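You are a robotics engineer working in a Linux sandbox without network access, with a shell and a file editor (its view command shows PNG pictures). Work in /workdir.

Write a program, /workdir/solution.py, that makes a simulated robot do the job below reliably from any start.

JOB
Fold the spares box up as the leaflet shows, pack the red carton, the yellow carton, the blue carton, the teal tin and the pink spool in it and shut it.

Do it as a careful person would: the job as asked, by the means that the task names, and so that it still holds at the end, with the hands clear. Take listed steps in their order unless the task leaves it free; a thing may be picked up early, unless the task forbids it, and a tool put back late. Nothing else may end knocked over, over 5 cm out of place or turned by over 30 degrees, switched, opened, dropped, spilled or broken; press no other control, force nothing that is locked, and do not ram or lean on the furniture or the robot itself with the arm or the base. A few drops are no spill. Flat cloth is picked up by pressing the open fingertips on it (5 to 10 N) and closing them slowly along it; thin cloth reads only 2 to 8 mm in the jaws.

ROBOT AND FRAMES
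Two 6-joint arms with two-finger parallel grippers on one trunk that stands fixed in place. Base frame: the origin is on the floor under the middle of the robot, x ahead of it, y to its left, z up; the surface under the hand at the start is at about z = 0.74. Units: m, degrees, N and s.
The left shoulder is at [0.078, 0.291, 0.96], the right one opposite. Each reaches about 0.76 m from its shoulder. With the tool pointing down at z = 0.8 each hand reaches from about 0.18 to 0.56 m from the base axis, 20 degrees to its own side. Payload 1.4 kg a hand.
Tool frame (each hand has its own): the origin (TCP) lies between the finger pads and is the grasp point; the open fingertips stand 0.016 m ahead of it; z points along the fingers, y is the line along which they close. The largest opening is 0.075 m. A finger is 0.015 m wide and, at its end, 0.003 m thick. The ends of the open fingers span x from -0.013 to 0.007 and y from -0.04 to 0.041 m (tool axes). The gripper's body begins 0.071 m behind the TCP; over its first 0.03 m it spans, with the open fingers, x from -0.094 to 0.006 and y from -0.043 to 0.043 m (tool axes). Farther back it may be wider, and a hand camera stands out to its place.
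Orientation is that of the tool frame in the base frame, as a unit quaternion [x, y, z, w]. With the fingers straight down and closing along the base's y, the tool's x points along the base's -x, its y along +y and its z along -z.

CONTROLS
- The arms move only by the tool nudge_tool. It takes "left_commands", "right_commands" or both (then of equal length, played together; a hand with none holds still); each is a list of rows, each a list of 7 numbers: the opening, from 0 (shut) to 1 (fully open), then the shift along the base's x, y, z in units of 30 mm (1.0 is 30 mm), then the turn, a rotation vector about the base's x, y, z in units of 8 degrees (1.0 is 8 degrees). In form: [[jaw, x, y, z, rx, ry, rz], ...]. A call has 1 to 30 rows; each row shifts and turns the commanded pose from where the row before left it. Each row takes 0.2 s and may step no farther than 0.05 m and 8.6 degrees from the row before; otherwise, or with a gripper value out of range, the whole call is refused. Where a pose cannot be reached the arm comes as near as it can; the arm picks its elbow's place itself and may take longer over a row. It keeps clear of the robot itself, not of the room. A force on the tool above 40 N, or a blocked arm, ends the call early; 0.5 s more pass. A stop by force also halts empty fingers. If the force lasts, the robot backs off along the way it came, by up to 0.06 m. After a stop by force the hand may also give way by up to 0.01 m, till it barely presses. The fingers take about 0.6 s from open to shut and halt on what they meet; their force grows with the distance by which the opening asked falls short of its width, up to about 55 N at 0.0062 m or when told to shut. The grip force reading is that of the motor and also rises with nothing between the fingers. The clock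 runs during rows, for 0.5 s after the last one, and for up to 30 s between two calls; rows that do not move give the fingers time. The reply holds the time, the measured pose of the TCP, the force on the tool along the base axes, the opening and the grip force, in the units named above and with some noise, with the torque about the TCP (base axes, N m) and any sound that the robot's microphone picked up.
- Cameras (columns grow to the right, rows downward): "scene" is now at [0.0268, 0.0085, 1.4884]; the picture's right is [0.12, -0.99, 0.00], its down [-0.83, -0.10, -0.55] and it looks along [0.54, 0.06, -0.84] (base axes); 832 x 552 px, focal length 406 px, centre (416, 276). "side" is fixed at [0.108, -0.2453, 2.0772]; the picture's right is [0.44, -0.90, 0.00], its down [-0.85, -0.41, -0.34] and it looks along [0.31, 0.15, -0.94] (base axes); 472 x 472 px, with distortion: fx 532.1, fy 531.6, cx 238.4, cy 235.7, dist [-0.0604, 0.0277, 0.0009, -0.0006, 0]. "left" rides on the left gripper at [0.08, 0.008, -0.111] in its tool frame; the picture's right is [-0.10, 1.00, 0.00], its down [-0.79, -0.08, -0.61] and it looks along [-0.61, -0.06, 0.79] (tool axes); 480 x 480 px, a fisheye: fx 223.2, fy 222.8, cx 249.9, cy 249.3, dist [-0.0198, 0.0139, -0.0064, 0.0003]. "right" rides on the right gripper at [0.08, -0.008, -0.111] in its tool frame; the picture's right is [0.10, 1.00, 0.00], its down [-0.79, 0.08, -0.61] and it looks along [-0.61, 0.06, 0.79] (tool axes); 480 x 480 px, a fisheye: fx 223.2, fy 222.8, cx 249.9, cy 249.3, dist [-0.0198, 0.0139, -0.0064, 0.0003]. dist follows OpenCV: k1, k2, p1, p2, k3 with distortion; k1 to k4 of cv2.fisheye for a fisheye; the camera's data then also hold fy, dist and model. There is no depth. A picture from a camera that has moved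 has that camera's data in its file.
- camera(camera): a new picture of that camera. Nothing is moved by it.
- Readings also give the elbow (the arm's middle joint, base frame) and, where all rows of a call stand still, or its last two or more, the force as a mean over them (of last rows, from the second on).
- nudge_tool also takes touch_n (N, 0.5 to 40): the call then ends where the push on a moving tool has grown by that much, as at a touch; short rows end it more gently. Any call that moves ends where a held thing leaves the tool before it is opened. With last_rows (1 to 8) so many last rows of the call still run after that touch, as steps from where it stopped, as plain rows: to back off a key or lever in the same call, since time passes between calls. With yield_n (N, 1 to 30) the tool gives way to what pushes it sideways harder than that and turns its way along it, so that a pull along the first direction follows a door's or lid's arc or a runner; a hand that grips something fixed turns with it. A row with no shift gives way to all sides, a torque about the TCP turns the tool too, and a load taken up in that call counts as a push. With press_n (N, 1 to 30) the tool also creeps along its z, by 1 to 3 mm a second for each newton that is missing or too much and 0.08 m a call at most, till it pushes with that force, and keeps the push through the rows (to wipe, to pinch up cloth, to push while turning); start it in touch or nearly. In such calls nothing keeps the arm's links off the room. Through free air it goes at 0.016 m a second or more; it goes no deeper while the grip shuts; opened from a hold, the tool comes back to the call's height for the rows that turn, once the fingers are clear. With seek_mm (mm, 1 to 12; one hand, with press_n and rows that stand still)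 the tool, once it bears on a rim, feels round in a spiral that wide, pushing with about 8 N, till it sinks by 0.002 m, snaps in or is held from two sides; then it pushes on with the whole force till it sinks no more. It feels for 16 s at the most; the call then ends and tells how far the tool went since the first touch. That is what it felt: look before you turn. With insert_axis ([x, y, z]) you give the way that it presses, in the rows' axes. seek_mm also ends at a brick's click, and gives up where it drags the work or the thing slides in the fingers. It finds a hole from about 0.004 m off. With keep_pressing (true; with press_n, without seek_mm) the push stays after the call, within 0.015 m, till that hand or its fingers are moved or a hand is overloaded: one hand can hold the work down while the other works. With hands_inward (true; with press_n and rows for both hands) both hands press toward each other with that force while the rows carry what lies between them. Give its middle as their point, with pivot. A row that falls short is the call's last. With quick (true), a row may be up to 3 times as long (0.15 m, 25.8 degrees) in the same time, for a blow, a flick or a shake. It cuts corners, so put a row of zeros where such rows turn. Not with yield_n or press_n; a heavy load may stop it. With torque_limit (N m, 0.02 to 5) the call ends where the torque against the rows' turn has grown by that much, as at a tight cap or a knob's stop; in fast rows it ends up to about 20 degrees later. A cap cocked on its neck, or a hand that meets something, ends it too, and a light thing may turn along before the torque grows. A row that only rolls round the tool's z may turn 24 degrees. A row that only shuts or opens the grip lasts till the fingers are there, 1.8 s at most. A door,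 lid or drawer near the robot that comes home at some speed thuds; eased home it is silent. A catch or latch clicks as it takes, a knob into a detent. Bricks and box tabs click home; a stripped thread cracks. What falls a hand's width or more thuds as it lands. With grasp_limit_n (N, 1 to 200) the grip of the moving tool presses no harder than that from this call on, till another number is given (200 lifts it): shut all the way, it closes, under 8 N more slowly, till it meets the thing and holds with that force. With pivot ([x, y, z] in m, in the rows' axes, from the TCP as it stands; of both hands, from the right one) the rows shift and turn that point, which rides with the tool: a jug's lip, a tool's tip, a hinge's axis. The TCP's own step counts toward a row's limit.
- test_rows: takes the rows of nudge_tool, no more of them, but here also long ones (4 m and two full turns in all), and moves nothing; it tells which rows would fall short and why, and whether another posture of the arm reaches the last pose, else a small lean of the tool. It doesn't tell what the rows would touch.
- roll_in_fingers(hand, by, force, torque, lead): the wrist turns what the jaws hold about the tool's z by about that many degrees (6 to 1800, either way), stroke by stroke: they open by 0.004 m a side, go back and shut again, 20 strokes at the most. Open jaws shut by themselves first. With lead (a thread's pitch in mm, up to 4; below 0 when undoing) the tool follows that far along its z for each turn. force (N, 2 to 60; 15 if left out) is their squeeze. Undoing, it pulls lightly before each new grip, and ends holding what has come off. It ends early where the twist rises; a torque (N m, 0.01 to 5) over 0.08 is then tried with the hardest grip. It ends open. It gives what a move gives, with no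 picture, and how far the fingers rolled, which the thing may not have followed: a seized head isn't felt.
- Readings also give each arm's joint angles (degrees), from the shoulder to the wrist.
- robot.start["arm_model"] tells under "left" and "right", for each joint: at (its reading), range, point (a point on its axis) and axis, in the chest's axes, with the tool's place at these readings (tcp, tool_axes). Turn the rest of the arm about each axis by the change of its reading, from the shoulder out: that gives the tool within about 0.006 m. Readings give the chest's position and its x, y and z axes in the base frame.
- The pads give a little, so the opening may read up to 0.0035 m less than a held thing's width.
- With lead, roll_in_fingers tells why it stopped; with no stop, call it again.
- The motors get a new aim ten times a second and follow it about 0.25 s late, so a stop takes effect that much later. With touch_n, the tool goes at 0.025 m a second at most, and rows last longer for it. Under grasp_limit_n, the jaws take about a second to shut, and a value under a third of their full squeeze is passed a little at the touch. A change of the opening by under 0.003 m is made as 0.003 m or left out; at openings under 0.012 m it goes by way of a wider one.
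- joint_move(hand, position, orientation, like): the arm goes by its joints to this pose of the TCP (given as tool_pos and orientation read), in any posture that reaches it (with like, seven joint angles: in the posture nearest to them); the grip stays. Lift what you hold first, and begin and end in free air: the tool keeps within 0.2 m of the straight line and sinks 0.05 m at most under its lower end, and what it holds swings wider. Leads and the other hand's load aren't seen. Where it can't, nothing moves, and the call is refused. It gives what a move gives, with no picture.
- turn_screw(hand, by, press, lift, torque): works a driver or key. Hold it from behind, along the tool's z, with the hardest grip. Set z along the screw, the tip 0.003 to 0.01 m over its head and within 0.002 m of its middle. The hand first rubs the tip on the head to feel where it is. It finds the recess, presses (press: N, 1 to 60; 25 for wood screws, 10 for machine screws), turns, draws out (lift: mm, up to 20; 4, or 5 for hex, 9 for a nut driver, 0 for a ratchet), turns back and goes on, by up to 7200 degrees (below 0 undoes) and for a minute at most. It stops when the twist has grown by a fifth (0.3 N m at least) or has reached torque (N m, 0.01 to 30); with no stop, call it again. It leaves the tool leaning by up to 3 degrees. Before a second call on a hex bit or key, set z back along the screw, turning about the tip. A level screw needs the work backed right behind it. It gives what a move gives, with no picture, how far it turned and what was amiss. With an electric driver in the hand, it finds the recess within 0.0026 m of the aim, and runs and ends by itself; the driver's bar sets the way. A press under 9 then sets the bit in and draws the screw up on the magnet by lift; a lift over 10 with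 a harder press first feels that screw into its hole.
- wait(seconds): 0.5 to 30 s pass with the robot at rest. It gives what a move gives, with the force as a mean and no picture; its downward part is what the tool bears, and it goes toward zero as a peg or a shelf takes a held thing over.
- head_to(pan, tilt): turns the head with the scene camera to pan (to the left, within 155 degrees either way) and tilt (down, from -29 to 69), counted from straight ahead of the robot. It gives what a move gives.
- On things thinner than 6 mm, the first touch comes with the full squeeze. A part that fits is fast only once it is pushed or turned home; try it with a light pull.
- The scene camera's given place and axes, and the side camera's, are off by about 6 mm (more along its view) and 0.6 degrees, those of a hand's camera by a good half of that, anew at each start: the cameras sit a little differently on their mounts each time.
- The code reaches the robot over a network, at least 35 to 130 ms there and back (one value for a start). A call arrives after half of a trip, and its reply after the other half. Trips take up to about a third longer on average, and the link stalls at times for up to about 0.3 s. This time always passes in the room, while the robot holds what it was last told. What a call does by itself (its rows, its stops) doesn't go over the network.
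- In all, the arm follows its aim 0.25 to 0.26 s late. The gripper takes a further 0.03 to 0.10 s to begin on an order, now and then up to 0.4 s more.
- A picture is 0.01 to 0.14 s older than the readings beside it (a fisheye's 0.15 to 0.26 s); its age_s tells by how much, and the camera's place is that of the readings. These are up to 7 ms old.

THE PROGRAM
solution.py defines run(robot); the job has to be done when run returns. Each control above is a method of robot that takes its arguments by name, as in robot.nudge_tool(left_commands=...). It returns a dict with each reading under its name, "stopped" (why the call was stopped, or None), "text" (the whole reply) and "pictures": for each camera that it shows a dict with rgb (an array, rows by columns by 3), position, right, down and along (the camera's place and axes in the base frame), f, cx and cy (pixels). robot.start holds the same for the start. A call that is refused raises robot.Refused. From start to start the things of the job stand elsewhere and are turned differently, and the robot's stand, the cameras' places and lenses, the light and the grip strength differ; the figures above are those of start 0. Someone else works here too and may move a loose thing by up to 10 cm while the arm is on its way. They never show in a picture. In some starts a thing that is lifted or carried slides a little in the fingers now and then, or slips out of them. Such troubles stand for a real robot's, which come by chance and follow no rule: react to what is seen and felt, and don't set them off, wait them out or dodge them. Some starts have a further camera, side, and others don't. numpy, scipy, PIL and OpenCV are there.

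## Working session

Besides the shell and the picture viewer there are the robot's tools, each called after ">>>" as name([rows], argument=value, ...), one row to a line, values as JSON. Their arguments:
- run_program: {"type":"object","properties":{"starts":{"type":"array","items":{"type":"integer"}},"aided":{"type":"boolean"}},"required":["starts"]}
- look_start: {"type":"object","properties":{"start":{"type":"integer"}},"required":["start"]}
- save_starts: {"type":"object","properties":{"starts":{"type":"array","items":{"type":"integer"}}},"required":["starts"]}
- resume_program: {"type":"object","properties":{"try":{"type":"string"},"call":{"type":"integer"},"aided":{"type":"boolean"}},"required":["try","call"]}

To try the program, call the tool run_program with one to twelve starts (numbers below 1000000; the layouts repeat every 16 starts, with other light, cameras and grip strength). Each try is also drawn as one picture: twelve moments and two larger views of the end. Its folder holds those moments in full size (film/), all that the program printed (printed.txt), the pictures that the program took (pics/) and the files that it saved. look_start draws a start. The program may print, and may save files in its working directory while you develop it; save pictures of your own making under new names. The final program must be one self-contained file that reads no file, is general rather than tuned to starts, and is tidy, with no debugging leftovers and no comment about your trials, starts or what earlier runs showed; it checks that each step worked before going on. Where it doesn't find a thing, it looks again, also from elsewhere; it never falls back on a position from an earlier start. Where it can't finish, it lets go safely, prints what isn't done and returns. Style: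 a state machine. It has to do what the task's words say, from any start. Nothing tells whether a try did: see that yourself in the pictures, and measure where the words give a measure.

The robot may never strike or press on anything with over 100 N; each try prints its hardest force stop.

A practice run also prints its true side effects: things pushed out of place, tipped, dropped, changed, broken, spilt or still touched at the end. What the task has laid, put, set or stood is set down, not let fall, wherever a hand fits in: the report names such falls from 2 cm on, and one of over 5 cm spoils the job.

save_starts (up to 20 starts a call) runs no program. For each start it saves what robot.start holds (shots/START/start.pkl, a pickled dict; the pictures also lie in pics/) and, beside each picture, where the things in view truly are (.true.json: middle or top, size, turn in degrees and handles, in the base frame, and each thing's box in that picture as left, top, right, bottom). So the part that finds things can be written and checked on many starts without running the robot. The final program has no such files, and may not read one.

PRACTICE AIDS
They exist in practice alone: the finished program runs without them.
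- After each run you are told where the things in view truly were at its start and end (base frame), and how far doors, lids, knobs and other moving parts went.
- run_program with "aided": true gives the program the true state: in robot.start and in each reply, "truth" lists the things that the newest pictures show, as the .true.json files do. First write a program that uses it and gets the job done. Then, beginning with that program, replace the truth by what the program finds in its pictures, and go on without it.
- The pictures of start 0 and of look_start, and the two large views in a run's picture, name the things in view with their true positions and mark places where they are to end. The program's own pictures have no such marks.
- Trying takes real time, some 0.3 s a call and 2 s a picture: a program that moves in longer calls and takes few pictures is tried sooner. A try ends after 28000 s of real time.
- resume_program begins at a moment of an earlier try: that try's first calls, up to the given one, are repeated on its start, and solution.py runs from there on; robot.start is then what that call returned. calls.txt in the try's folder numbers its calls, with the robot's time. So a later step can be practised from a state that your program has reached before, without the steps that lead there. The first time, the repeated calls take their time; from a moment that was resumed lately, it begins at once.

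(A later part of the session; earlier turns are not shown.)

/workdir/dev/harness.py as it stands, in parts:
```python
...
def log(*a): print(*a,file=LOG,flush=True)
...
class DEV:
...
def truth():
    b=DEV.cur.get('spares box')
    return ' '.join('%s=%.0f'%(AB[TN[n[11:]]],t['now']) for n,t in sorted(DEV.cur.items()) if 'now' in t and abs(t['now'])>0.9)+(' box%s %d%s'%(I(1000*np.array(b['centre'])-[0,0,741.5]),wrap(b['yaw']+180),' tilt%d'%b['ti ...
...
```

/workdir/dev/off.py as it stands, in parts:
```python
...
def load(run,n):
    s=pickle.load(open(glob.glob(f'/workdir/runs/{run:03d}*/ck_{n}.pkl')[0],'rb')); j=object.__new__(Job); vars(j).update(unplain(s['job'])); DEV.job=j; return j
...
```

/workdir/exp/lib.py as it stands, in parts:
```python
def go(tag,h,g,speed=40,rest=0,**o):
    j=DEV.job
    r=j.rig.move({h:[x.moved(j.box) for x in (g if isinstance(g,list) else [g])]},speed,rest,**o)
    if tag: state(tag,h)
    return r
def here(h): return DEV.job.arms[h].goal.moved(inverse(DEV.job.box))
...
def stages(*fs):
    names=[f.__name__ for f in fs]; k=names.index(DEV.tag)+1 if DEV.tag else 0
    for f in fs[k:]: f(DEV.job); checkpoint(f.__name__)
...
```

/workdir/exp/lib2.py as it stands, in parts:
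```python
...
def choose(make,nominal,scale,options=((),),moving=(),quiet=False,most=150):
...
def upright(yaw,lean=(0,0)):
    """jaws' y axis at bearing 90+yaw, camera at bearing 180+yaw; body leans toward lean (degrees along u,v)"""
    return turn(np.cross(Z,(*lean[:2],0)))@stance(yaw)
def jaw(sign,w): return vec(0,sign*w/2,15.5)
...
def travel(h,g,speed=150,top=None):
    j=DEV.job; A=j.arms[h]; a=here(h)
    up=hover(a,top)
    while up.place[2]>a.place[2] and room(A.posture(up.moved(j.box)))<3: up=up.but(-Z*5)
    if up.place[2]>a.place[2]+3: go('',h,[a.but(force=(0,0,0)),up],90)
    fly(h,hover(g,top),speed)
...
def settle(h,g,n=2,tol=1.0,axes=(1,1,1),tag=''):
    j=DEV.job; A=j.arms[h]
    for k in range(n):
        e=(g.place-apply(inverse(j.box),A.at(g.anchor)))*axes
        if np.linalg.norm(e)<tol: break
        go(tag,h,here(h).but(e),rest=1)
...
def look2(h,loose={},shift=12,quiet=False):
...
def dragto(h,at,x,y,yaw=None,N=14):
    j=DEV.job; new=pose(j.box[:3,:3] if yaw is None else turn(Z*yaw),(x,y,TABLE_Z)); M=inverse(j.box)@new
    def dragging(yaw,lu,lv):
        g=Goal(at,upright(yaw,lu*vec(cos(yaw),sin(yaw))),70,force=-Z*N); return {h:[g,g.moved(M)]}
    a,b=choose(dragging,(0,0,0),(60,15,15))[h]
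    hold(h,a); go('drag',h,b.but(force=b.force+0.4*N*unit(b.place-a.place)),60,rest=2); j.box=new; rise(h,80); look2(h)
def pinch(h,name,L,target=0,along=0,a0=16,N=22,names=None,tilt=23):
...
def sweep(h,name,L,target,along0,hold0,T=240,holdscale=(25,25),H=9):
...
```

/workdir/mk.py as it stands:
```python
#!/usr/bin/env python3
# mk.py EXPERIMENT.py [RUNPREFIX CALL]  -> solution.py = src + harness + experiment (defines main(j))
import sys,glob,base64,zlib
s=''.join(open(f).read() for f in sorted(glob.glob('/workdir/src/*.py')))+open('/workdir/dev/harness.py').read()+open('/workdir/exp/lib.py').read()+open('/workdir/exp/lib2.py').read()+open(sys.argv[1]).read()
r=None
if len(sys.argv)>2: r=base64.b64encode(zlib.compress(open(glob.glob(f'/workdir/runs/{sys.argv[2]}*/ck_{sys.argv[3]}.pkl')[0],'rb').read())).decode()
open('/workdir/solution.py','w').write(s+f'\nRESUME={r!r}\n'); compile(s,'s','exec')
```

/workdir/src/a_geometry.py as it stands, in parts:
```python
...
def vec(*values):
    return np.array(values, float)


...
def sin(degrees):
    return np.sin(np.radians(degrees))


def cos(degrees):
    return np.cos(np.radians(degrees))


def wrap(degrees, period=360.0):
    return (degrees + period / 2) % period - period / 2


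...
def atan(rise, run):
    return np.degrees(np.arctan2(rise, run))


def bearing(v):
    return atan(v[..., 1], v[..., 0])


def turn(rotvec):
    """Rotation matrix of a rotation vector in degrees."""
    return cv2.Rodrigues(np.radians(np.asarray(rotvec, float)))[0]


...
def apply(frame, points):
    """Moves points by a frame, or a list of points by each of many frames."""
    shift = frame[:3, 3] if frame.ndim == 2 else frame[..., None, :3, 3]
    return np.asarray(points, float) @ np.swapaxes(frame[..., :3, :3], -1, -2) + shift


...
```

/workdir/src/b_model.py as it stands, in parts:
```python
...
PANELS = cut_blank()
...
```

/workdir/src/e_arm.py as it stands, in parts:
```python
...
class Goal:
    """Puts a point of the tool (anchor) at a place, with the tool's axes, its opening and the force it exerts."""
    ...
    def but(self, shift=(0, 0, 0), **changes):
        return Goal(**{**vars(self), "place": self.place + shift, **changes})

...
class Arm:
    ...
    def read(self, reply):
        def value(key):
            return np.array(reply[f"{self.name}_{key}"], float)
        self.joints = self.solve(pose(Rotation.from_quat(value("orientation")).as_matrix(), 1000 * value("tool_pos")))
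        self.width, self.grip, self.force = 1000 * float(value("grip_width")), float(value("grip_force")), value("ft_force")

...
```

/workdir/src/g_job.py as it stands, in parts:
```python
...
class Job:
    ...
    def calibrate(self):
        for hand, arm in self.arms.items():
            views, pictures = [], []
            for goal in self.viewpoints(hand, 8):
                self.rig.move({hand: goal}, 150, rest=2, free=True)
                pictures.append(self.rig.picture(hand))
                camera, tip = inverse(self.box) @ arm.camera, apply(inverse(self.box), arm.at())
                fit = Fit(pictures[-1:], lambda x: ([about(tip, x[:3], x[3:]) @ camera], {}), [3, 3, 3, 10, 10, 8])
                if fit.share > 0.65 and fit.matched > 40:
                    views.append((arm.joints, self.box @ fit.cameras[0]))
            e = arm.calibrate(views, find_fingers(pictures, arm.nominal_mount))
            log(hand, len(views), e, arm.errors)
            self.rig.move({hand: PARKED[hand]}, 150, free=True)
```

```bash
cd /workdir && ./lg
```

```text
== 052_start11
  look 1 85 0.82 [1 9 1 0 0 0] WT 69(70) IW 108(108)
    tab {'front': 89.7, 'top': 69.8, 'inner': 107.8} [ 0.  82.9  3.5]
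293 down R[-0.6 77.2 15.9] F[-3 0 1] w59.0 g0 FW=90 IW=108 BEf=86 Sf=90 BEn=86 FEn=90 Sn=90 WT=70 box[398 -218 0] 1
    tab {'front': 89.7, 'top': 69.8, 'inner': 107.8} [ 0.  82.9  3.5]
294 sq R[-0.9 82.  13. ] F[0 2 10] w9.0 g56 FW=90 IW=111 BEf=86 Sf=90 BEn=86 FEn=90 Sn=90 WT=69 box[396 -223 0] 0
    tab {'front': 90.5, 'top': 68.8, 'inner': 111.3} [ 0.  85.   3.5]
295 25 R[-3.9 79.3  9.2] F[0 3 23] w8.8 g55 FW=90 IW=112 BEf=86 Sf=90 BEn=86 FEn=90 Sn=90 WT=68 box[396 -223 0] 0
    tab {'front': 90.5, 'top': 68.5, 'inner': 111.5} [ 0.  85.   3.5]
296 lim20 R[-4.4 79.3  7.8] F[1 1 24] w9.2 g22 FW=90 IW=104 BEf=86 Sf=90 BEn=86 FEn=90 Sn=90 WT=76 box[396 -223 0] 0
    tab {'front': 90.5, 'top': 76.0, 'inner': 104.4} [ 0.  85.   2.6]
297 lim13 R[-5.6 78.6 -0.1] F[1 3 19] w9.4 g12 FW=90 IW=102 BEf=86 Sf=90 BEn=86 FEn=90 Sn=90 WT=79 box[395 -223 0] 0
    tab {'front': 90.5, 'top': 78.9, 'inner': 101.5} [ 0.  85.   2.3]
298 lim8 R[-5.3 78.9  0. ] F[2 2 19] w9.5 g6 FW=90 IW=101 BEf=86 Sf=90 BEn=86 FEn=90 Sn=90 WT=79 box[395 -223 0] 0
    tab {'front': 90.5, 'top': 79.3, 'inner': 101.1} [ 0.  85.   2.2]
299 open R[ 0.2 91.2 12.1] F[0 -1 0] w30.1 g0 FW=90 IW=100 BEf=86 Sf=90 BEn=86 FEn=90 Sn=90 WT=79 box[395 -224 0] 0
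    tab {'front': 89.5, 'top': 79.3, 'inner': 99.8} [ 0.  83.9  2.4]
  plan pressing 0.0 (90,) [8] {}
  look 3 33 0.49 [0 -3 -5 0 0 1] 
   ! 308 ['heard: click, click']
308 press10 R[-0.3 86.8 51.9] F[-1 1 10] w0.0 g39 FW=90 IW=98 BEf=86 Sf=90 BEn=86 Sn=90 WT=81 box[395 -224 0] 0
    tab {'front': 89.5, 'top': 80.6, 'inner': 98.4} [ 0.  83.7  2.2]
309 press20 R[-1.8 85.7 49.3] F[0 0 17] w0.0 g39 FW=90 IW=92 BEf=86 Sf=90 BEn=86 Sn=90 WT=87 box[395 -224 0] 0
    tab {'front': 90.5, 'top': 87.2, 'inner': 92.0} [ 0.  83.8  1.3]
310 press30 R[-5.3 84.6 45.7] F[1 2 27] w0.0 g38 FW=90 IW=89 BEf=86 Sf=90 BEn=86 Sn=90 WT=90 box[395 -224 0] 0
    tab {'front': 90.5, 'top': 90.2, 'inner': 88.9} [ 0.  83.7  0.9]
  look 5 49 0.67 [1 -15 -1 0 0 0] WT 89(90) IW 88(89)
    tab {'front': 89.4, 'top': 90.4, 'inner': 88.8} [ 0.  83.8  1. ]
CHECKPOINT 314 f3 t=769
```

```bash
cd /workdir
python3 - <<'E'
import json,glob
for s in range(16):
    T={}
    for f in glob.glob(f'/workdir/shots/{s}/pics/*.true.json'):
        for t in json.load(open(f))['things']: T[t['name']]=t
    b=T['spares box']; L=T.get('box leaflet',{})
    print(s,b['centre'][:2],(b['yaw']+360)%360-180,L.get('centre'),L.get('yaw'),[ (int(1000*T[n]['centre'][0]),int(1000*T[n]['centre'][1])) for n in ('red carton','yellow carton','blue carton','teal tin','pink spool') if n in T],[n for n in T if not n.startswith('spares') and n.split()[-1] not in('carton','tin','spool','leaflet')])
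E
cat exp/e6.py exp/e7.py; grep -n "def p1\|def dr" -A3 runs/029*/solution.py
```

```text
0 [0.514, -0.141] -2.0 None None [(420, 109), (506, 129), (632, 176), (469, 219), (538, 212)] []
1 [0.468, -0.151] 1.0 None None [(320, 160), (444, 179), (558, 137), (356, 261), (491, 278)] []
2 [0.495, -0.096] 5.0 None None [(392, 190), (468, 182), (556, 165), (440, 273), (574, 274)] []
3 [0.398, -0.147] -13.0 None None [(271, 109), (364, 141), (513, 90), (359, 225), (440, 189)] []
4 [0.488, -0.106] 4.0 None None [(311, 168), (435, 168), (580, 209), (385, 277), (479, 255)] []
5 [0.452, -0.274] -5.0 None None [(325, 64), (418, 35), (536, 47), (414, 126), (499, 175)] []
6 [0.45, -0.1] -10.0 None None [(325, 161), (414, 178), (528, 202), (364, 268), (458, 274)] []
7 [0.334, -0.203] -13.0 None None [(244, 22), (354, 28), (465, 59), (328, 123), (402, 114)] []
8 [0.494, -0.167] -14.0 None None [(358, 141), (459, 153), (556, 129), (435, 221), (554, 216)] []
9 [0.452, -0.171] -11.0 None None [(330, 105), (480, 120), (570, 95), (419, 197), (508, 221)] []
10 [0.389, -0.111] -14.0 None None [(270, 180), (358, 161), (455, 184), (292, 279), (375, 255)] []
11 [0.439, -0.161] 1.0 None None [(283, 110), (372, 90), (527, 86), (365, 164), (477, 172)] []
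12 [0.499, -0.279] -16.0 None None [(364, -8), (509, 46), (609, -11), (421, 96), (546, 124)] []
13 [0.452, -0.198] -12.0 None None [(317, 130), (456, 123), (563, 90), (412, 198), (490, 212)] []
14 [0.348, -0.234] -1.0 None None [(229, 63), (339, 69), (427, 86), (272, 161), (360, 175)] []
15 [0.413, -0.247] -10.0 None None [(326, 74), (417, 90), (488, 55), (322, 175), (418, 175)] []
def dr(j): drag('right',(0,-60,3),stance(0,10),(-20,0,0))
def near(j):
    for k in range(4):
        ratchet('right','near side',49.5,0,-1,150,42)
        if j.angles['near side']>80: break
def far(j):
    for k in range(4):
        ratchet('right','far side',49.5,0,1,150,45)
        if j.angles['far side']>80: break
def main(j): stages(cal,dr,near,far)
def s1(j): pass
def s2(j): sweep('right','near side',49.5,145,10,(50,35))
def e1(j): ear('right','far back ear',145,(0,120,-45,15)); ear('right','near back ear',145,(0,120,-45,15))
def e2(j): ear('right','far front ear',145,(-50,170,-45,15)); ear('right','near front ear',145,(50,170,-45,15))
def main(j): stages(s1,s2,e1,e2)
864:def drag(h,at,R,shift,N=8):
865-    j=DEV.job; g=Goal(at,R,70)
866-    go('',h,g.but((0,0,70)),150,free=True); go('',h,g.but((0,0,-2)),60); g=g.but(force=(0,0,-N)); go('',h,g)
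867-    go('drag',h,g.but(shift,force=g.force+0.45*N*unit(shift)),60,rest=2); rise(h,70)
--
990:    def drift(x): return about(tip,(x[3],x[4],0),Z*x[5])
991-    def model(x): return [inverse(placed(x))@drift(x)@cam],{**j.angles,**{n:j.angles[n]+d for n,d in zip(names,x[6:])}}
992-    f=Fit([p],model,[shift/4,shift,shift,.5,.5,2]+list(loose.values()))
993-    j.box=placed(f.x); S=drift(f.x)@A.skew(A.errors); A.errors[12:15]=rotvec(S); A.errors[15:]=apply(S,A.WORK_CENTRE)-A.WORK_CENTRE
--
995:def dragto(h,at,x,y,yaw=None,N=14):
996-    j=DEV.job; new=pose(j.box[:3,:3] if yaw is None else turn(Z*yaw),(x,y,TABLE_Z)); M=inverse(j.box)@new
997:    def dragging(yaw,lu,lv):
998-        g=Goal(at,upright(yaw,lu*vec(cos(yaw),sin(yaw))),70,force=-Z*N); return {h:[g,g.moved(M)]}
999-    a,b=choose(dragging,(0,0,0),(60,15,15))[h]
1000-    hold(h,a); go('drag',h,b.but(force=b.force+0.4*N*unit(b.place-a.place)),60,rest=2); j.box=new; rise(h,80); look2(h)
--
1057:def dr(j): pass
1058:def dr2(j): pass
1059:def p1(j): pinch('right','near side',49.5); pinch('right','far side',49.5)
1060-def s1(j): sweep('right','far side',49.5,143,10,(-50,35))
1061-def s2(j): sweep('right','near side',49.5,143,10,(50,35))
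1062-def main(j): stages(cal,dr,dr2,p1,s1,s2)
```

```bash
cd /workdir && sed -i 's/self.viewpoints(hand, 8)/self.viewpoints(hand, 12)/' src/g_job.py && cat > exp/e11.py <<'E'
def dr(j):
    for k in range(2): dragto('right',(0,-30,3),405,-205,-4)
def p1(j): pinch('right','far side',49.5,tilt=40,a0=5); log(truth())
def s1(j): sweep('right','far side',49.5,166,-20,(-50,5)); log(truth())
def main(j): stages(cal,dr,p1,s1)
E
./mk.py exp/e11.py
```

```text
(no output)
```

>>> run_program(starts=[1,3,6,13], aided=true)

```text
start 1: the program ran to its end; ended at 232 s after 107 calls; force stops 0; side effects: none; picture: runs/053_start1/film.png
truly, at the start (base frame, m): spares box middle [0.468, -0.151, 0.741], turned -179.0 degrees; red carton middle [0.32, 0.16, 0.751], turned -66.0 degrees; spares box inside top [0.468, -0.152, 0.743], turned -179.0 degrees; yellow carton middle [0.444, 0.179, 0.751], turned -77.0 degrees; blue carton middle [0.558, 0.137, 0.751], turned -65.0 degrees; teal tin middle [0.356, 0.261, 0.751], turned -65.0 degrees; pink spool middle [0.491, 0.278, 0.748], turned -62.0 degrees; spares box right front ear middle [0.339, -0.036, 0.741], turned to -0.0 degrees (shut 90.0, open 0.0); spares box right side middle [0.342, -0.153, 0.741], turned to 0.0 degrees (shut 90.0, open 0.0); spares box front wall middle [0.465, -0.035, 0.741], turned to -0.0 degrees (shut 90.0, open 0.0); spares box wall top middle [0.465, -0.007, 0.741], turned to -0.0 degrees (shut 90.0, open 0.0); spares box inner wall middle [0.464, 0.021, 0.741], turned to 0.0 degrees (shut 90.0, open 0.0); spares box right back ear middle [0.344, -0.269, 0.741], turned to 0.0 degrees (shut 90.0, open 0.0); spares box back wall middle [0.47, -0.267, 0.741],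 turned to -0.0 degrees (shut 90.0, open 0.0); spares box left front ear middle [0.591, -0.031, 0.741], turned to -0.0 degrees (shut 90.0, open 0.0); spares box left side middle [0.594, -0.148, 0.741], turned to 0.0 degrees (shut 90.0, open 0.0)
truly, at the end (base frame, m): spares box middle [0.426, -0.197, 0.742], turned -180.0 degrees; red carton middle [0.32, 0.16, 0.751], turned -66.0 degrees; spares box inside top [0.426, -0.199, 0.743], turned -180.0 degrees; yellow carton middle [0.444, 0.179, 0.751], turned -77.0 degrees; blue carton middle [0.558, 0.137, 0.751], turned -65.0 degrees; teal tin middle [0.356, 0.261, 0.751], turned -65.0 degrees; pink spool middle [0.491, 0.278, 0.748], turned -62.0 degrees; spares box right lid wing middle [0.311, -0.429, 0.742], turned to 0.0 degrees (shut 90.0, open 0.0); spares box lid flap middle [0.428, -0.531, 0.741], turned to 0.0 degrees (shut 90.0, open 0.0); spares box lid middle [0.427, -0.425, 0.741], turned to -0.0 degrees (shut 90.0, open 0.0); spares box right back ear middle [0.301, -0.314, 0.742], turned to 0.0 degrees (shut 90.0, open 0.0); spares box back wall middle [0.427, -0.314, 0.742], turned to 0.0 degrees (shut 90.0, open 0.0); spares box left lid wing middle [0.544, -0.427, 0.742], turned to 0.0 degrees (shut 90.0, open 0.0); spares box right side middle [0.3, -0.198, 0.742], turned to 0.0 degrees (shut 90.0, open 0.0)
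truly, parts that move: spares box right front ear turns from 90 (shut) to 0 (open) degrees: -0 at the start, -0 to -0 on the way, 0 at the end; spares box right side turns from 90 (shut) to 0 (open) degrees: 0 at the start, 0 to 0 on the way, 0 at the end; spares box front wall turns from 90 (shut) to 0 (open) degrees: -0 at the start, -0 to 0.1 on the way, 0.1 at the end; spares box wall top turns from 90 (shut) to 0 (open) degrees: -0 at the start, -0 to -0 on the way, -0 at the end; spares box inner wall turns from 90 (shut) to 0 (open) degrees: 0 at the start, 0 to 0 on the way, -0 at the end; spares box right back ear turns from 90 (shut) to 0 (open) degrees: 0 at the start, 0 to 0 on the way, 0 at the end; spares box back wall turns from 90 (shut) to 0 (open) degrees: -0 at the start, -0 to -0 on the way, 0 at the end; spares box left front ear turns from 90 (shut) to 0 (open) degrees: -0 at the start, -0 to -0 on the way, 0 at the end

start 3: the program ran to its end; ended at 226 s after 108 calls; force stops 0; side effects: none; picture: runs/053_start3/film.png
truly, at the start (base frame, m): spares box middle [0.398, -0.147, 0.741], turned 167.0 degrees; red carton middle [0.271, 0.109, 0.751], turned -90.0 degrees; spares box inside top [0.398, -0.149, 0.743], turned 167.0 degrees; yellow carton middle [0.364, 0.141, 0.751], turned -80.0 degrees; blue carton middle [0.513, 0.09, 0.751], turned -108.0 degrees; teal tin middle [0.359, 0.225, 0.751], turned -117.0 degrees; pink spool middle [0.44, 0.189, 0.748], turned -122.0 degrees; spares box right side middle [0.275, -0.118, 0.741], turned to 0.0 degrees (shut 90.0, open 0.0); spares box inner wall middle [0.438, 0.019, 0.741], turned to 0.0 degrees (shut 90.0, open 0.0); spares box right front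 ear middle [0.303, -0.004, 0.741], turned to -0.0 degrees (shut 90.0, open 0.0); spares box wall top middle [0.432, -0.007, 0.741], turned to -0.0 degrees (shut 90.0, open 0.0); spares box right back ear middle [0.249, -0.231, 0.741], turned to 0.0 degrees (shut 90.0, open 0.0); spares box front wall middle [0.425, -0.034, 0.741], turned to -0.0 degrees (shut 90.0, open 0.0); spares box back wall middle [0.371, -0.26, 0.741], turned to -0.0 degrees (shut 90.0, open 0.0); spares box right lid wing middle [0.231, -0.345, 0.741], turned to 0.0 degrees (shut 90.0, open 0.0); spares box left front ear middle [0.548, -0.062, 0.741], turned to -0.0 degrees (shut 90.0, open 0.0)
truly, at the end (base frame, m): spares box middle [0.406, -0.2, 0.742], turned 168.0 degrees; red carton middle [0.271, 0.109, 0.751], turned -90.0 degrees; spares box inside top [0.405, -0.202, 0.743], turned 168.0 degrees; yellow carton middle [0.364, 0.141, 0.751], turned -80.0 degrees; blue carton middle [0.513, 0.09, 0.751], turned -108.0 degrees; teal tin middle [0.359, 0.225, 0.751], turned -117.0 degrees; pink spool middle [0.44, 0.189, 0.748], turned -122.0 degrees; spares box lid flap middle [0.339, -0.527, 0.741], turned to 0.0 degrees (shut 90.0, open 0.0); spares box right lid wing middle [0.246, -0.402, 0.742], turned to 0.0 degrees (shut 90.0, open 0.0); spares box lid middle [0.36, -0.423, 0.741], turned to 0.0 degrees (shut 90.0, open 0.0); spares box left lid wing middle [0.473, -0.449, 0.742], turned to 0.0 degrees (shut 90.0, open 0.0); spares box right back ear middle [0.259, -0.288, 0.742], turned to 0.0 degrees (shut 90.0, open 0.0); spares box back wall middle [0.382, -0.314, 0.741], turned to -0.0 degrees (shut 90.0, open 0.0); spares box left back ear middle [0.5, -0.331, 0.766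], turned to -39.7 degrees (shut 90.0, open 0.0)
truly, parts that move: spares box right side turns from 90 (shut) to 0 (open) degrees: 0 at the start, 0 to 0 on the way, 0 at the end; spares box inner wall turns from 90 (shut) to 0 (open) degrees: 0 at the start, 0 to 0 on the way, -0 at the end; spares box right front ear turns from 90 (shut) to 0 (open) degrees: -0 at the start, -0 to -0 on the way, 0 at the end; spares box wall top turns from 90 (shut) to 0 (open) degrees: -0 at the start, -0 to -0 on the way, -0 at the end; spares box right back ear turns from 90 (shut) to 0 (open) degrees: 0 at the start, 0 to 0 on the way, 0 at the end; spares box front wall turns from 90 (shut) to 0 (open) degrees: -0 at the start, -0 to 0.1 on the way, 0 at the end; spares box back wall turns from 90 (shut) to 0 (open) degrees: -0 at the start, -0 to 0.1 on the way, -0 at the end; spares box right lid wing turns from 90 (shut) to 0 (open) degrees: 0 at the start, 0 to 0 on the way, 0 at the end

start 6: the program ran to its end; ended at 158 s after 83 calls; force stops 1, the hardest at 40 N; side effects: spares is still touched; picture: runs/053_start6/film.png
truly, at the start (base frame, m): spares box middle [0.45, -0.1, 0.741], turned 170.0 degrees; red carton middle [0.325, 0.161, 0.751], turned -89.0 degrees; spares box inside top [0.45, -0.102, 0.743], turned 170.0 degrees; yellow carton middle [0.414, 0.178, 0.751], turned -103.0 degrees; blue carton middle [0.528, 0.202, 0.751], turned -96.0 degrees; teal tin middle [0.364, 0.268, 0.751], turned -100.0 degrees; pink spool middle [0.458, 0.274, 0.748], turned -93.0 degrees; spares box right side middle [0.326, -0.078, 0.741], turned to 0.0 degrees (shut 90.0, open 0.0); spares box right front ear middle [0.347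, 0.037, 0.741], turned to -0.0 degrees (shut 90.0, open 0.0); spares box right back ear middle [0.306, -0.192, 0.741], turned to 0.0 degrees (shut 90.0, open 0.0); spares box inner wall middle [0.481, 0.068, 0.741], turned to 0.0 degrees (shut 90.0, open 0.0); spares box front wall middle [0.471, 0.014, 0.741], turned to -0.0 degrees (shut 90.0, open 0.0); spares box wall top middle [0.476, 0.041, 0.741], turned to -0.0 degrees (shut 90.0, open 0.0); spares box back wall middle [0.43, -0.215, 0.741], turned to -0.0 degrees (shut 90.0, open 0.0); spares box right lid wing middle [0.296, -0.307, 0.741], turned to 0.0 degrees (shut 90.0, open 0.0); spares box left side middle [0.575, -0.123, 0.741], turned to 0.0 degrees (shut 90.0, open 0.0)
truly, at the end (base frame, m): spares box middle [0.412, -0.203, 0.741], turned 172.0 degrees; red carton middle [0.325, 0.161, 0.751], turned -89.0 degrees; spares box inside top [0.412, -0.205, 0.743], turned 172.0 degrees; yellow carton middle [0.414, 0.178, 0.751], turned -103.0 degrees; blue carton middle [0.528, 0.202, 0.751], turned -96.0 degrees; teal tin middle [0.364, 0.268, 0.751], turned -100.0 degrees; pink spool middle [0.458, 0.274, 0.748], turned -93.0 degrees; spares box left side middle [0.537, -0.22, 0.746], turned to 10.4 degrees (shut 90.0, open 0.0); spares box left back ear middle [0.521, -0.335, 0.746], turned to 0.0 degrees (shut 90.0, open 0.0); spares box left front ear middle [0.553, -0.104, 0.746], turned to 0.0 degrees (shut 90.0, open 0.0); spares box back wall middle [0.396, -0.318, 0.742], turned to 0.0 degrees (shut 90.0, open 0.0); spares box front wall middle [0.428, -0.088, 0.742], turned to 0.1 degrees (shut 90.0, open 0.0); spares box wall top middle [0.432, -0.06, 0.742], turned to -0.0 degrees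 (shut 90.0, open 0.0); box leaflet middle [0.707, -0.137, 0.873], turned -94.0 degrees; spares box inner wall middle [0.436, -0.033, 0.742], turned to -0.0 degrees (shut 90.0, open 0.0); spares box left lid wing middle [0.496, -0.447, 0.742], turned to 0.0 degrees (shut 90.0, open 0.0)
truly, parts that move: spares box right side turns from 90 (shut) to 0 (open) degrees: 0 at the start, 0 to 0 on the way, 0 at the end; spares box right front ear turns from 90 (shut) to 0 (open) degrees: -0 at the start, -0 to -0 on the way, 0 at the end; spares box right back ear turns from 90 (shut) to 0 (open) degrees: 0 at the start, 0 to 0 on the way, 0 at the end; spares box inner wall turns from 90 (shut) to 0 (open) degrees: 0 at the start, 0 to 0 on the way, -0 at the end; spares box front wall turns from 90 (shut) to 0 (open) degrees: -0 at the start, -0 to 0.1 on the way, 0.1 at the end; spares box wall top turns from 90 (shut) to 0 (open) degrees: -0 at the start, -0 to -0 on the way, -0 at the end; spares box back wall turns from 90 (shut) to 0 (open) degrees: -0 at the start, -0 to -0 on the way, 0 at the end; spares box right lid wing turns from 90 (shut) to 0 (open) degrees: 0 at the start, 0 to 0 on the way, 0 at the end

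start 13: the program ran to its end; ended at 226 s after 108 calls; force stops 0; side effects: none; picture: runs/053_start13/film.png
truly, at the start (base frame, m): spares box middle [0.452, -0.198, 0.741], turned 168.0 degrees; red carton middle [0.317, 0.13, 0.751], turned -77.0 degrees; spares box inside top [0.451, -0.2, 0.743], turned 168.0 degrees; yellow carton middle [0.456, 0.123, 0.751], turned -89.0 degrees; blue carton middle [0.563, 0.09, 0.751], turned -109.0 degrees; teal tin middle [0.412, 0.198, 0.751], turned -73.0 degrees; pink spool middle [0.49, 0.212, 0.748], turned -100.0 degrees; spares box right front ear middle [0.353, -0.057, 0.741], turned to -0.0 degrees (shut 90.0, open 0.0); spares box right side middle [0.328, -0.172, 0.741], turned to 0.0 degrees (shut 90.0, open 0.0); spares box front wall middle [0.476, -0.084, 0.741], turned to -0.0 degrees (shut 90.0, open 0.0); spares box wall top middle [0.482, -0.057, 0.741], turned to -0.0 degrees (shut 90.0, open 0.0); spares box right back ear middle [0.305, -0.285, 0.741], turned to 0.0 degrees (shut 90.0, open 0.0); spares box inner wall middle [0.487, -0.03, 0.741], turned to 0.0 degrees (shut 90.0, open 0.0); spares box back wall middle [0.428, -0.312, 0.741], turned to -0.0 degrees (shut 90.0, open 0.0); spares box left front ear middle [0.599, -0.109, 0.741], turned to -0.0 degrees (shut 90.0, open 0.0); spares box left side middle [0.575, -0.224, 0.741], turned to 0.0 degrees (shut 90.0, open 0.0)
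truly, at the end (base frame, m): spares box middle [0.401, -0.207, 0.742], turned 171.0 degrees; red carton middle [0.317, 0.13, 0.751], turned -77.0 degrees; spares box inside top [0.401, -0.208, 0.743], turned 171.0 degrees; yellow carton middle [0.456, 0.123, 0.751], turned -89.0 degrees; blue carton middle [0.563, 0.09, 0.751], turned -109.0 degrees; teal tin middle [0.412, 0.198, 0.751], turned -73.0 degrees; pink spool middle [0.49, 0.212, 0.748], turned -100.0 degrees; spares box lid flap middle [0.347, -0.536, 0.741], turned to 0.0 degrees (shut 90.0, open 0.0); spares box right lid wing middle [0.249, -0.415, 0.742], turned to 0.0 degrees (shut 90.0, open 0.0); spares box lid middle [0.364, -0.431, 0.742], turned to -0.0 degrees (shut 90.0, open 0.0); spares box right back ear middle [0.258, -0.301, 0.742], turned to 0.0 degrees (shut 90.0, open 0.0); spares box left lid wing middle [0.478, -0.453, 0.742], turned to 0.0 degrees (shut 90.0, open 0.0); spares box back wall middle [0.382, -0.322, 0.742], turned to 0.0 degrees (shut 90.0, open 0.0); spares box left back ear middle [0.5, -0.334, 0.766], turned to -39.8 degrees (shut 90.0, open 0.0); spares box right side middle [0.277, -0.186, 0.742], turned to 0.0 degrees (shut 90.0, open 0.0)
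truly, parts that move: spares box right front ear turns from 90 (shut) to 0 (open) degrees: -0 at the start, -0 to -0 on the way, 0 at the end; spares box right side turns from 90 (shut) to 0 (open) degrees: 0 at the start, 0 to 0 on the way, 0 at the end; spares box front wall turns from 90 (shut) to 0 (open) degrees: -0 at the start, -0 to 0.1 on the way, 0 at the end; spares box wall top turns from 90 (shut) to 0 (open) degrees: -0 at the start, -0 to -0 on the way, -0 at the end; spares box right back ear turns from 90 (shut) to 0 (open) degrees: 0 at the start, 0 to 0 on the way, 0 at the end; spares box inner wall turns from 90 (shut) to 0 (open) degrees: 0 at the start, 0 to 0 on the way, -0 at the end; spares box back wall turns from 90 (shut) to 0 (open) degrees: -0 at the start, -0 to -0 on the way, 0 at the end; spares box left front ear turns from 90 (shut) to 0 (open) degrees: -0 at the start, -78.3 to -0 on the way, -39.8 at the end
```

```bash
cd /workdir && ./lg | grep -v "CHECK\|hold\|^[0-9]* 1[45]"
```

```text
== 053_start1
left 12 0.8173534791744681 [-0.2  1.1  0.2 -0.4 -0.1 -2.2  0.1 -0.3 -0.  -0.8  2.   6.   0.3 -1.4 -0.2  3.4  2.4  5.8]
right 12 1.3868263661377516 [ -0.6   1.2   0.8  -4.4  -0.8   4.2   0.1   0.1   0.2  -0.4   1.9   6.3  -0.1  -1.8  -0.2 -10.6  -2.2  12.6]
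  plan dragging 0.0 () [0 0 0] {}
59 drag R[-42.3 -82.1   3.5] F[5 4 14] w70.9 g0  box[437 -190 0] 1
  look 27 154 0.94 [5 26 14 0 0 0] 
  plan dragging 0.0 () [0 0 0] {}
66 drag R[-14.4 -41.4   3. ] F[6 3 14] w70.9 g0  box[425 -196 0] 1
  look 29 156 0.95 [4 17 8 0 0 1] 
79 p10 R[95.  18.9  2.4] F[3 1 21] w47.5 g10 Sf=14 box[426 -197 0] 0
   lost at 16
  look 32 150 0.93 [0 1 0 0 0 -2] Sf 3(0)
 box[425 -198 0] 0
  plan sweeping 3.7 (1,) [-13 2 13 -64 8 -36 37] {}
   level 10.3 3 [-2 0 4]
95 in R[145.9  -9.8  10.9] F[9 1 0] w46.1 g4 Sf=3 box[425 -198 0] 0
96 mid R[63.8 -7.8 35.2] F[4 1 -1] w45.4 g0  box[425 -198 0] 0
100 top R[ 16.1 -20.3   2. ] F[2 0 26] w45.2 g0  box[426 -197 0] 0
  look 35 117 0.91 [0 2 4 0 0 0] Sf -2(0) BEf 3(0) FEf 1(0)
sweep:1083 < s1:1162 < stages:870 < main:1163 AssertionError('sweep failed')
== 053_start13
left 12 0.957238827619221 [-0.6  0.7  0.4 -0.3 -2.5 -1.8  0.1 -0.2  0.2  0.5  1.1 -3.9 -0.2 -0.6 -0.2  1.5  1.1  6.8]
right 12 0.8976115815233628 [-0.5  1.   0.8  2.2 -2.4 -0.2  0.1 -0.   0.4  1.9 -1.2  5.2 -0.1 -1.5  0.1 18.9  0.1  7.4]
  plan dragging 0.0 () [0 0 0] {}
59 drag R[-45.  -48.9   1.3] F[6 2 13] w71.0 g0  box[419 -204 0] -11
  look 27 139 0.91 [-6 14 4 0 0 0] 
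  plan dragging 0.0 () [0 0 0] {}
66 drag R[-16.7 -38.7   1.6] F[5 1 14] w71.0 g0  box[409 -208 0] -10
  look 29 136 0.92 [-6 2 -1 0 0 0] 
79 p10 R[91.   2.1 -2.3] F[5 0 20] w50.2 g12 Sf=14 box[408 -208 0] -10
81 p23 R[89.1  2.2 -3.3] F[5 0 20] w49.6 g9 Sf=27 box[408 -208 0] -10
   lost at 31
  look 32 104 0.94 [1 -6 -2 0 0 0] Sf 8(9)
Sf=9 box[401 -207 0] -9
  plan sweeping 0.7 (1,) [-20 12 3 -62 5 -33 34] {}
   level 2.3 3 [1 0 3]
96 in R[144.1 -20.7   5.5] F[10 0 1] w45.9 g4 Sf=13 box[401 -207 0] -9
97 mid R[108.6 -20.3  37.1] F[7 0 0] w45.6 g2 Sf=75 box[401 -207 0] -9
101 top R[ 57.6 -24.1   9.3] F[7 0 22] w45.3 g0 BEf=-78 FEf=-78 Sf=161 box[401 -207 0] -9
  look 35 83 0.87 [0 0 -1 0 0 -1] Sf 94(91) FEf -41(-40) BEf -47(-40)
BEf=-40 box[401 -207 0] -9
== 053_start3
left 12 0.8400067283856439 [-0.8  1.2  0.  -2.6 -1.5 -0.5  0.4 -0.1  0.1 -2.5  1.9  0.8 -0.2 -0.9 -0.1 -5.1  3.   9.4]
right 12 1.0231443284706139 [-0.4 -0.2  0.8  0.4 -0.4  1.   0.4 -0.2  0.1 -0.6  2.  -5.2 -0.4 -0.7 -0.1  5.7  1.8  1.8]
  plan dragging 0.0 () [0 0 0] {}
59 drag R[ 25.  -86.7   3.6] F[0 4 13] w69.1 g1  box[409 -193 0] -13
  look 27 150 0.96 [-9 3 12 0 0 0] 
  plan dragging 0.0 () [0 0 0] {}
66 drag R[  4.  -44.1   3.3] F[-2 5 14] w69.1 g1  box[410 -200 0] -12
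  look 29 146 0.95 [-9 4 6 0 0 0] 
78 p10 R[92.6  1.1  0.9] F[4 1 21] w49.3 g8 Sf=14 box[410 -200 0] -12
80 p23 R[91.2  0.6 -1.1] F[4 0 21] w48.2 g10 Sf=26 box[410 -200 0] -12
82 p40 R[89.5  0.2 -5.2] F[4 0 20] w34.9 g0 Sf=13 box[409 -200 0] -12
   lost at 40
  look 32 111 0.94 [0 -3 -2 0 0 -1] Sf 10(12)
Sf=12 box[405 -199 0] -12
  plan sweeping 0.7 (1,) [-20 12 6 -61 7 -37 34] {}
   level 4.9 3 [-1 -1 3]
96 in R[143.6 -17.3   7.9] F[8 0 1] w45.7 g4 Sf=15 box[406 -200 0] -12
97 mid R[106.2 -17.2  39.7] F[3 -1 1] w45.4 g2 Sf=79 box[405 -200 0] -12
101 top R[ 61.  -21.3  11. ] F[5 1 24] w45.0 g1 BEf=-78 FEf=-78 Sf=161 box[405 -200 0] -12
  look 35 92 0.89 [0 -1 0 0 0 -1] Sf 94(91) FEf -41(-40) BEf -36(-40)
BEf=-40 box[406 -200 0] -12
== 053_start6
left 12 1.0206439346930207 [-0.2  0.8  0.3 -2.3 -2.2 -2.2  0.2  0.6  0.1 -0.6  2.3 -2.2 -0.2 -0.8  0.  -6.6  3.7  8.3]
right 12 1.0447318761498374 [ 0.2  0.4  0.3 -0.5 -0.5  2.5 -0.1 -0.1 -0.1  3.5  0.8 -0.1 -0.2 -0.8  0.1  4.3  2.5  3.7]
  plan dragging 0.0 () [0 0 0] {}
59 drag R[ -11.3 -144.5    2.5] F[2 6 14] w69.2 g0  box[423 -186 0] -8
  look 27 156 0.96 [-4 18 26 0 0 0] 
  plan dragging 0.0 () [0 0 0] {}
66 drag R[ -9.8 -56.3   2.5] F[2 5 14] w69.2 g1  box[414 -203 0] -8
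  look 29 146 0.90 [-4 10 9 0 0 0] 
79 p10 R[91.3 -0.7 -1.2] F[4 1 21] w50.2 g14 Sf=15 box[415 -203 0] -8
81 p23 R[89.8 -0.4 -2.9] F[5 0 21] w49.4 g9 Sf=28 box[415 -203 0] -8
   ! 82 ['stopped in row 7 (right hand): the force on the tool passed its limit at 40 N (the readings are from after the stop); the commanded pose is now the me']
   ! 83 []
play:729 < play:825 < move:693 < go:853 < pinch:1032 < p1:1161 < stages:870 < main:1163 Trouble('stopped in row 7 (right hand): the force on the tool passed its limit at 40 N (the readings are from after the stop); the commanded pose is now the measured one')
```

```bash
cd /workdir
sed -i '$d' exp/e10.py && cat >> exp/e10.py <<'E'
def lever(h,name,L,along,tilt=38,N=22):
    j=DEV.job; P=PANELS[name]; A=j.arms[h]; out=P.outward; c=P.hinge+np.abs(P.axis)*along+Z*1.5; rest=max(0,j.angles[name]); got=[]
    def G(sign,lean,phi,a,w,N=N,side=0,less=0):
        R=upright(wrap(bearing(-sign*out)-90),lean*P.axis)
        return Goal(c-out*(a+2.7)+Z*6*abs(sin(lean)),turn(P.axis*phi)@R,w-less,jaw(sign,w+5.4),-Z*N-out*side)
    span=max(2,L*cos(rest)+1.5*sin(rest)); over=rest>55
    a=8 if rest<3 else min(66-span,56); w=a+span; p0=-atan(3,w)-0.7 if rest<15 else 0
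    if rest<3: tilt=26
    r=0.7*L
    def K(th):
        tip=vec(a+r*cos(th)+1.5*sin(th),r*sin(th)-1.5*cos(th)-1.5)
        return G(*got,bearing(tip),a,np.linalg.norm(tip),side=3,less=1)
    if over: tilt=32
    def levering(*p): got[:]=p; return {h:[G(*p,p0,a,75),G(*p,tilt,a,35)]}
    choose(levering,(0,),(12,),((1,),(-1,)),[name])
    def H(*p,**k): return G(*got,*p,**k)
    w0=min(75,w+12); g=H(p0,a,w0,N=0); travel(h,g)
    z=Z*(9+L*sin(rest)); go('',h,g.but(z),70,rest=2); look2(h,{name:4},5,True); go('',h,g.but(z),rest=1)
    settle(h,g.but(z)); d=here(h).place-g.place-z; d[2]=0
    go('down',h,[g.but(d-Z*1.5),H(p0,a,w0,N=6).but(d-Z*1.5),H(p0,a,w,N=6).but(d-Z*1.5),H(p0,a,w)],30)
    if not over:
        go('sq',h,H(p0,a,w,side=2,less=8),rest=6,grasp_limit_n=12)
        for k,phi in enumerate(np.linspace(p0,tilt,9)[1:]):
            w=A.width; go(f'p{phi:.0f}'*(k%2),h,H(phi,a,w-1-rest/12,side=5,less=7),grasp_limit_n=12.1+k/10)
            if A.width<a*cos(phi) or rest<3 and A.grip<2.5: log('   lost at',phi); break
        w=A.width
    else:
        path=[]
        for th in np.linspace(rest,115,6)[1:]:
            phi=np.interp(th,(rest,115),(0,30)); path.append(H(phi,a,a*cos(phi)+L*cos(th-phi)+1.5*sin(th-phi)-1.5*sin(phi),side=3,less=1))
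        go('115',h,path,grasp_limit_n=200); go('145',h,[K(t) for t in (125,135,145)]); g=K(163); w=g.opening; phi=15
        tip=jaw(-got[0],w); g=g.but(place=apply(g.tool,tip),anchor=tip,axes=H(12,a,w).axes,force=-Z*20); go('top',h,g,rest=2)
        go('',h,[K(140),K(115)],50)
    go('',h,H(phi*0.6,a,75),50,rest=1,grasp_limit_n=200)
    go('',h,[H(phi*0.4,a,75,N=0),H(0,a,75,N=0).but(Z*75)],70,rest=1)
    look2(h,{name:8})
def wing(name,L,along,want):
    for k in range(6):
        if DEV.job.angles[name]>want: break
        lever('right',name,L,along)
def d2(j): dragto('right',(0,-170,3),365,-130)
def w1(j): wing('near wing',42,-240,85)
def w2(j): wing('far wing',42,-240,85)
def w3(j): wing('flap',39.5,0,55)
def main(j): stages(p1,s1,s2,e1,e2,f0,f1,f2,f3,d2,w1,w2,w3)
E
./mk.py exp/e10.py 052 314
```

```text
(no output)
```

>>> resume_program(try="052_start11", call=314, aided=true)

```text
start 11: the program ran to its end; ended at 871 s after 65 calls; force stops 0; side effects: none; picture: runs/054_start11/film.png
truly, at the start (base frame, m): spares box middle [0.439, -0.161, 0.741], turned -179.0 degrees; red carton middle [0.283, 0.11, 0.751], turned -91.0 degrees; spares box inside top [0.439, -0.163, 0.743], turned -179.0 degrees; yellow carton middle [0.372, 0.09, 0.751], turned -105.0 degrees; blue carton middle [0.527, 0.086, 0.751], turned -97.0 degrees; teal tin middle [0.365, 0.164, 0.751], turned -97.0 degrees; pink spool middle [0.477, 0.172, 0.748], turned -100.0 degrees; spares box right side middle [0.313, -0.163, 0.741], turned to 0.0 degrees (shut 90.0, open 0.0); spares box right back ear middle [0.316, -0.279, 0.741], turned to 0.0 degrees (shut 90.0, open 0.0); spares box right front ear middle [0.311, -0.046, 0.741], turned to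 -0.0 degrees (shut 90.0, open 0.0); spares box back wall middle [0.442, -0.277, 0.741], turned to -0.0 degrees (shut 90.0, open 0.0); spares box front wall middle [0.437, -0.045, 0.741], turned to -0.0 degrees (shut 90.0, open 0.0); spares box wall top middle [0.437, -0.017, 0.741], turned to -0.0 degrees (shut 90.0, open 0.0); spares box inner wall middle [0.436, 0.011, 0.741], turned to 0.0 degrees (shut 90.0, open 0.0); spares box left side middle [0.566, -0.159, 0.741], turned to 0.0 degrees (shut 90.0, open 0.0); spares box left back ear middle [0.568, -0.274, 0.741], turned to 0.0 degrees (shut 90.0, open 0.0)
truly, at the end (base frame, m): spares box middle [0.356, -0.155, 0.742], turned 180.0 degrees; red carton middle [0.283, 0.11, 0.751], turned -91.0 degrees; spares box inside top [0.356, -0.157, 0.743], turned 180.0 degrees; yellow carton middle [0.372, 0.09, 0.751], turned -105.0 degrees; blue carton middle [0.527, 0.086, 0.751], turned -97.0 degrees; teal tin middle [0.365, 0.164, 0.751], turned -97.0 degrees; pink spool middle [0.477, 0.172, 0.748], turned -100.0 degrees; spares box right lid wing middle [0.24, -0.386, 0.742], turned to 2.6 degrees (shut 90.0, open 0.0); spares box lid middle [0.356, -0.383, 0.741], turned to 0.0 degrees (shut 90.0, open 0.0); spares box lid flap middle [0.356, -0.489, 0.742], turned to 0.1 degrees (shut 90.0, open 0.0); spares box right back ear middle [0.282, -0.245, 0.766], turned to 86.0 degrees (shut 90.0, open 0.0); spares box back wall middle [0.356, -0.272, 0.742], turned to -0.1 degrees (shut 90.0, open 0.0); spares box left lid wing middle [0.472, -0.386, 0.742], turned to 0.0 degrees (shut 90.0, open 0.0); spares box right side middle [0.255, -0.155, 0.766], turned to 90.0 degrees (shut 90.0, open 0.0); spares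 box left back ear middle [0.43, -0.246, 0.766], turned to 85.8 degrees (shut 90.0, open 0.0); spares box left side middle [0.458, -0.156, 0.766], turned to 90.0 degrees (shut 90.0, open 0.0)
truly, parts that move: spares box right side turns from 90 (shut) to 0 (open) degrees: 0 at the start, 0 to 90 on the way, 90 at the end; spares box right back ear turns from 90 (shut) to 0 (open) degrees: 0 at the start, 0 to 86.3 on the way, 86 at the end; spares box right front ear turns from 90 (shut) to 0 (open) degrees: -0 at the start, -0 to -0 on the way, -0 at the end; spares box back wall turns from 90 (shut) to 0 (open) degrees: -0 at the start, -0.1 to -0 on the way, -0.1 at the end; spares box front wall turns from 90 (shut) to 0 (open) degrees: -0 at the start, -0 to 90.5 on the way, 89.4 at the end; spares box wall top turns from 90 (shut) to 0 (open) degrees: -0 at the start, -0 to 90.4 on the way, 90.4 at the end; spares box inner wall turns from 90 (shut) to 0 (open) degrees: 0 at the start, 0 to 0 on the way, 0 at the end; spares box left side turns from 90 (shut) to 0 (open) degrees: 0 at the start, 0 to 90 on the way, 90 at the end
```

```bash
cd /workdir && ./lg | sed -E 's/ (BE.|S.|FE.|FW|IW|WT)=[0-9]+//g'
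```

```text
== 054_start11
  plan dragging 0.0 () [0 0 0] {}
317 hold R[  -0.7 -170.8    1.6] F[1 -2 14] w72.2 g0 box[382 -224 0] 1
318 drag R[-25.  -77.    1.9] F[2 -5 11] w69.1 g1 box[360 -157 0] 1
  look 1 107 0.77 [0 1 -25 0 0 0] 
CHECKPOINT 321 d2 t=781
  plan levering 4.9 (1,) [-25] {'rdeck': 0.9}
  route right 0 -10 -13
328 down R[ -89.1 -245.8    3.3] F[2 0 21] w50.4 g1 box[358 -156 0] 1
329 sq R[ -87.8 -245.5    3.7] F[0 2 20] w47.9 g9 box[358 -156 0] 1
331 p3 R[ -87.9 -244.2    3.8] F[-5 1 21] w45.8 g12 Wn=8 box[358 -156 0] 1
333 p11 R[ -88.4 -244.     3.8] F[-5 0 20] w45.5 g10 Wn=16 box[358 -156 0] 1
   lost at 14.699888614081054
  look 4 72 0.83 [0 -5 1 0 0 -1] Wn 10(1)
  plan levering 10.4 (1,) [-24] {'rdeck': 3.6}
  route right 0 -19 -22
345 down R[ -89.8 -246.     3.1] F[1 0 21] w50.8 g1 box[357 -155 0] 0
346 sq R[ -87.5 -245.3    3.7] F[0 1 21] w47.0 g7 box[357 -155 0] 0
348 p3 R[ -89.5 -243.7    4.2] F[-4 2 18] w44.9 g11 Wn=9 box[357 -155 0] 0
350 p11 R[ -88.8 -243.7    3.9] F[-5 1 20] w44.6 g8 Wn=16 box[357 -155 0] 0
   lost at 14.700360622880424
  look 7 69 0.80 [0 -5 0 0 0 -1] Wn 15(2)
  plan levering 17.2 (1,) [-23] {'rdeck': 5.3}
  route right 0 -22 -25
362 down R[ -90.2 -245.6    3.4] F[2 1 20] w50.2 g2 Wn=2 box[356 -155 0] 0
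363 sq R[ -88.  -244.9    3.6] F[-1 1 19] w46.0 g11 Wn=2 box[356 -155 0] 0
365 p3 R[ -88.9 -243.5    4.2] F[-5 3 20] w45.7 g9 Wn=9 box[356 -155 0] 0
367 p11 R[ -88.6 -243.3    4. ] F[-5 3 18] w44.2 g10 Wn=17 box[356 -155 0] 0
   lost at 14.70056627599524
  look 10 72 0.84 [0 -5 0 0 0 -1] Wn 12(3)
  plan levering 29.4 (1,) [-22] {'rdeck': 7.3}
  route right 0 -25 -28
   ! 379 ["right hand out of reach, approached as far as the arm can: row 6 (row 6: the arm would meet the robot's body; short by 0.005 m and 1.0 degrees)"]
play:722 < play:825 < move:693 < go:853 < lever:1207 < wing:1227 < w1:1229 < stages:870 < main:1232 Trouble('a hand fell short of its way')
```

```bash
cd /workdir && python3 - <<'E'
s=open('exp/e10.py').read()
s=s.replace("a=8 if rest<3","a=6 if rest<3").replace("tilt=38,N=22):","tilt=38,N=24):")
s=s.replace("grasp_limit_n=12)","grasp_limit_n=14)").replace("grasp_limit_n=12.1+k/10","grasp_limit_n=(17 if rest<6 else 13)+k/10")
s=s.replace("365,-130)","425,-120)").replace("def w2(j): wing","def w2(j): dragto('right',(0,-150,3),335,-130); wing")
open('exp/e10.py','w').write(s)
E
./mk.py exp/e10.py 052 314; cat > lq <<'E'
#!/bin/bash
/workdir/lg $1 | sed -E 's/ (BE.|S.|FE.|FW|IW|WT)=[0-9]+//g'
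E
chmod +x lq
```

```text
(no output)
```

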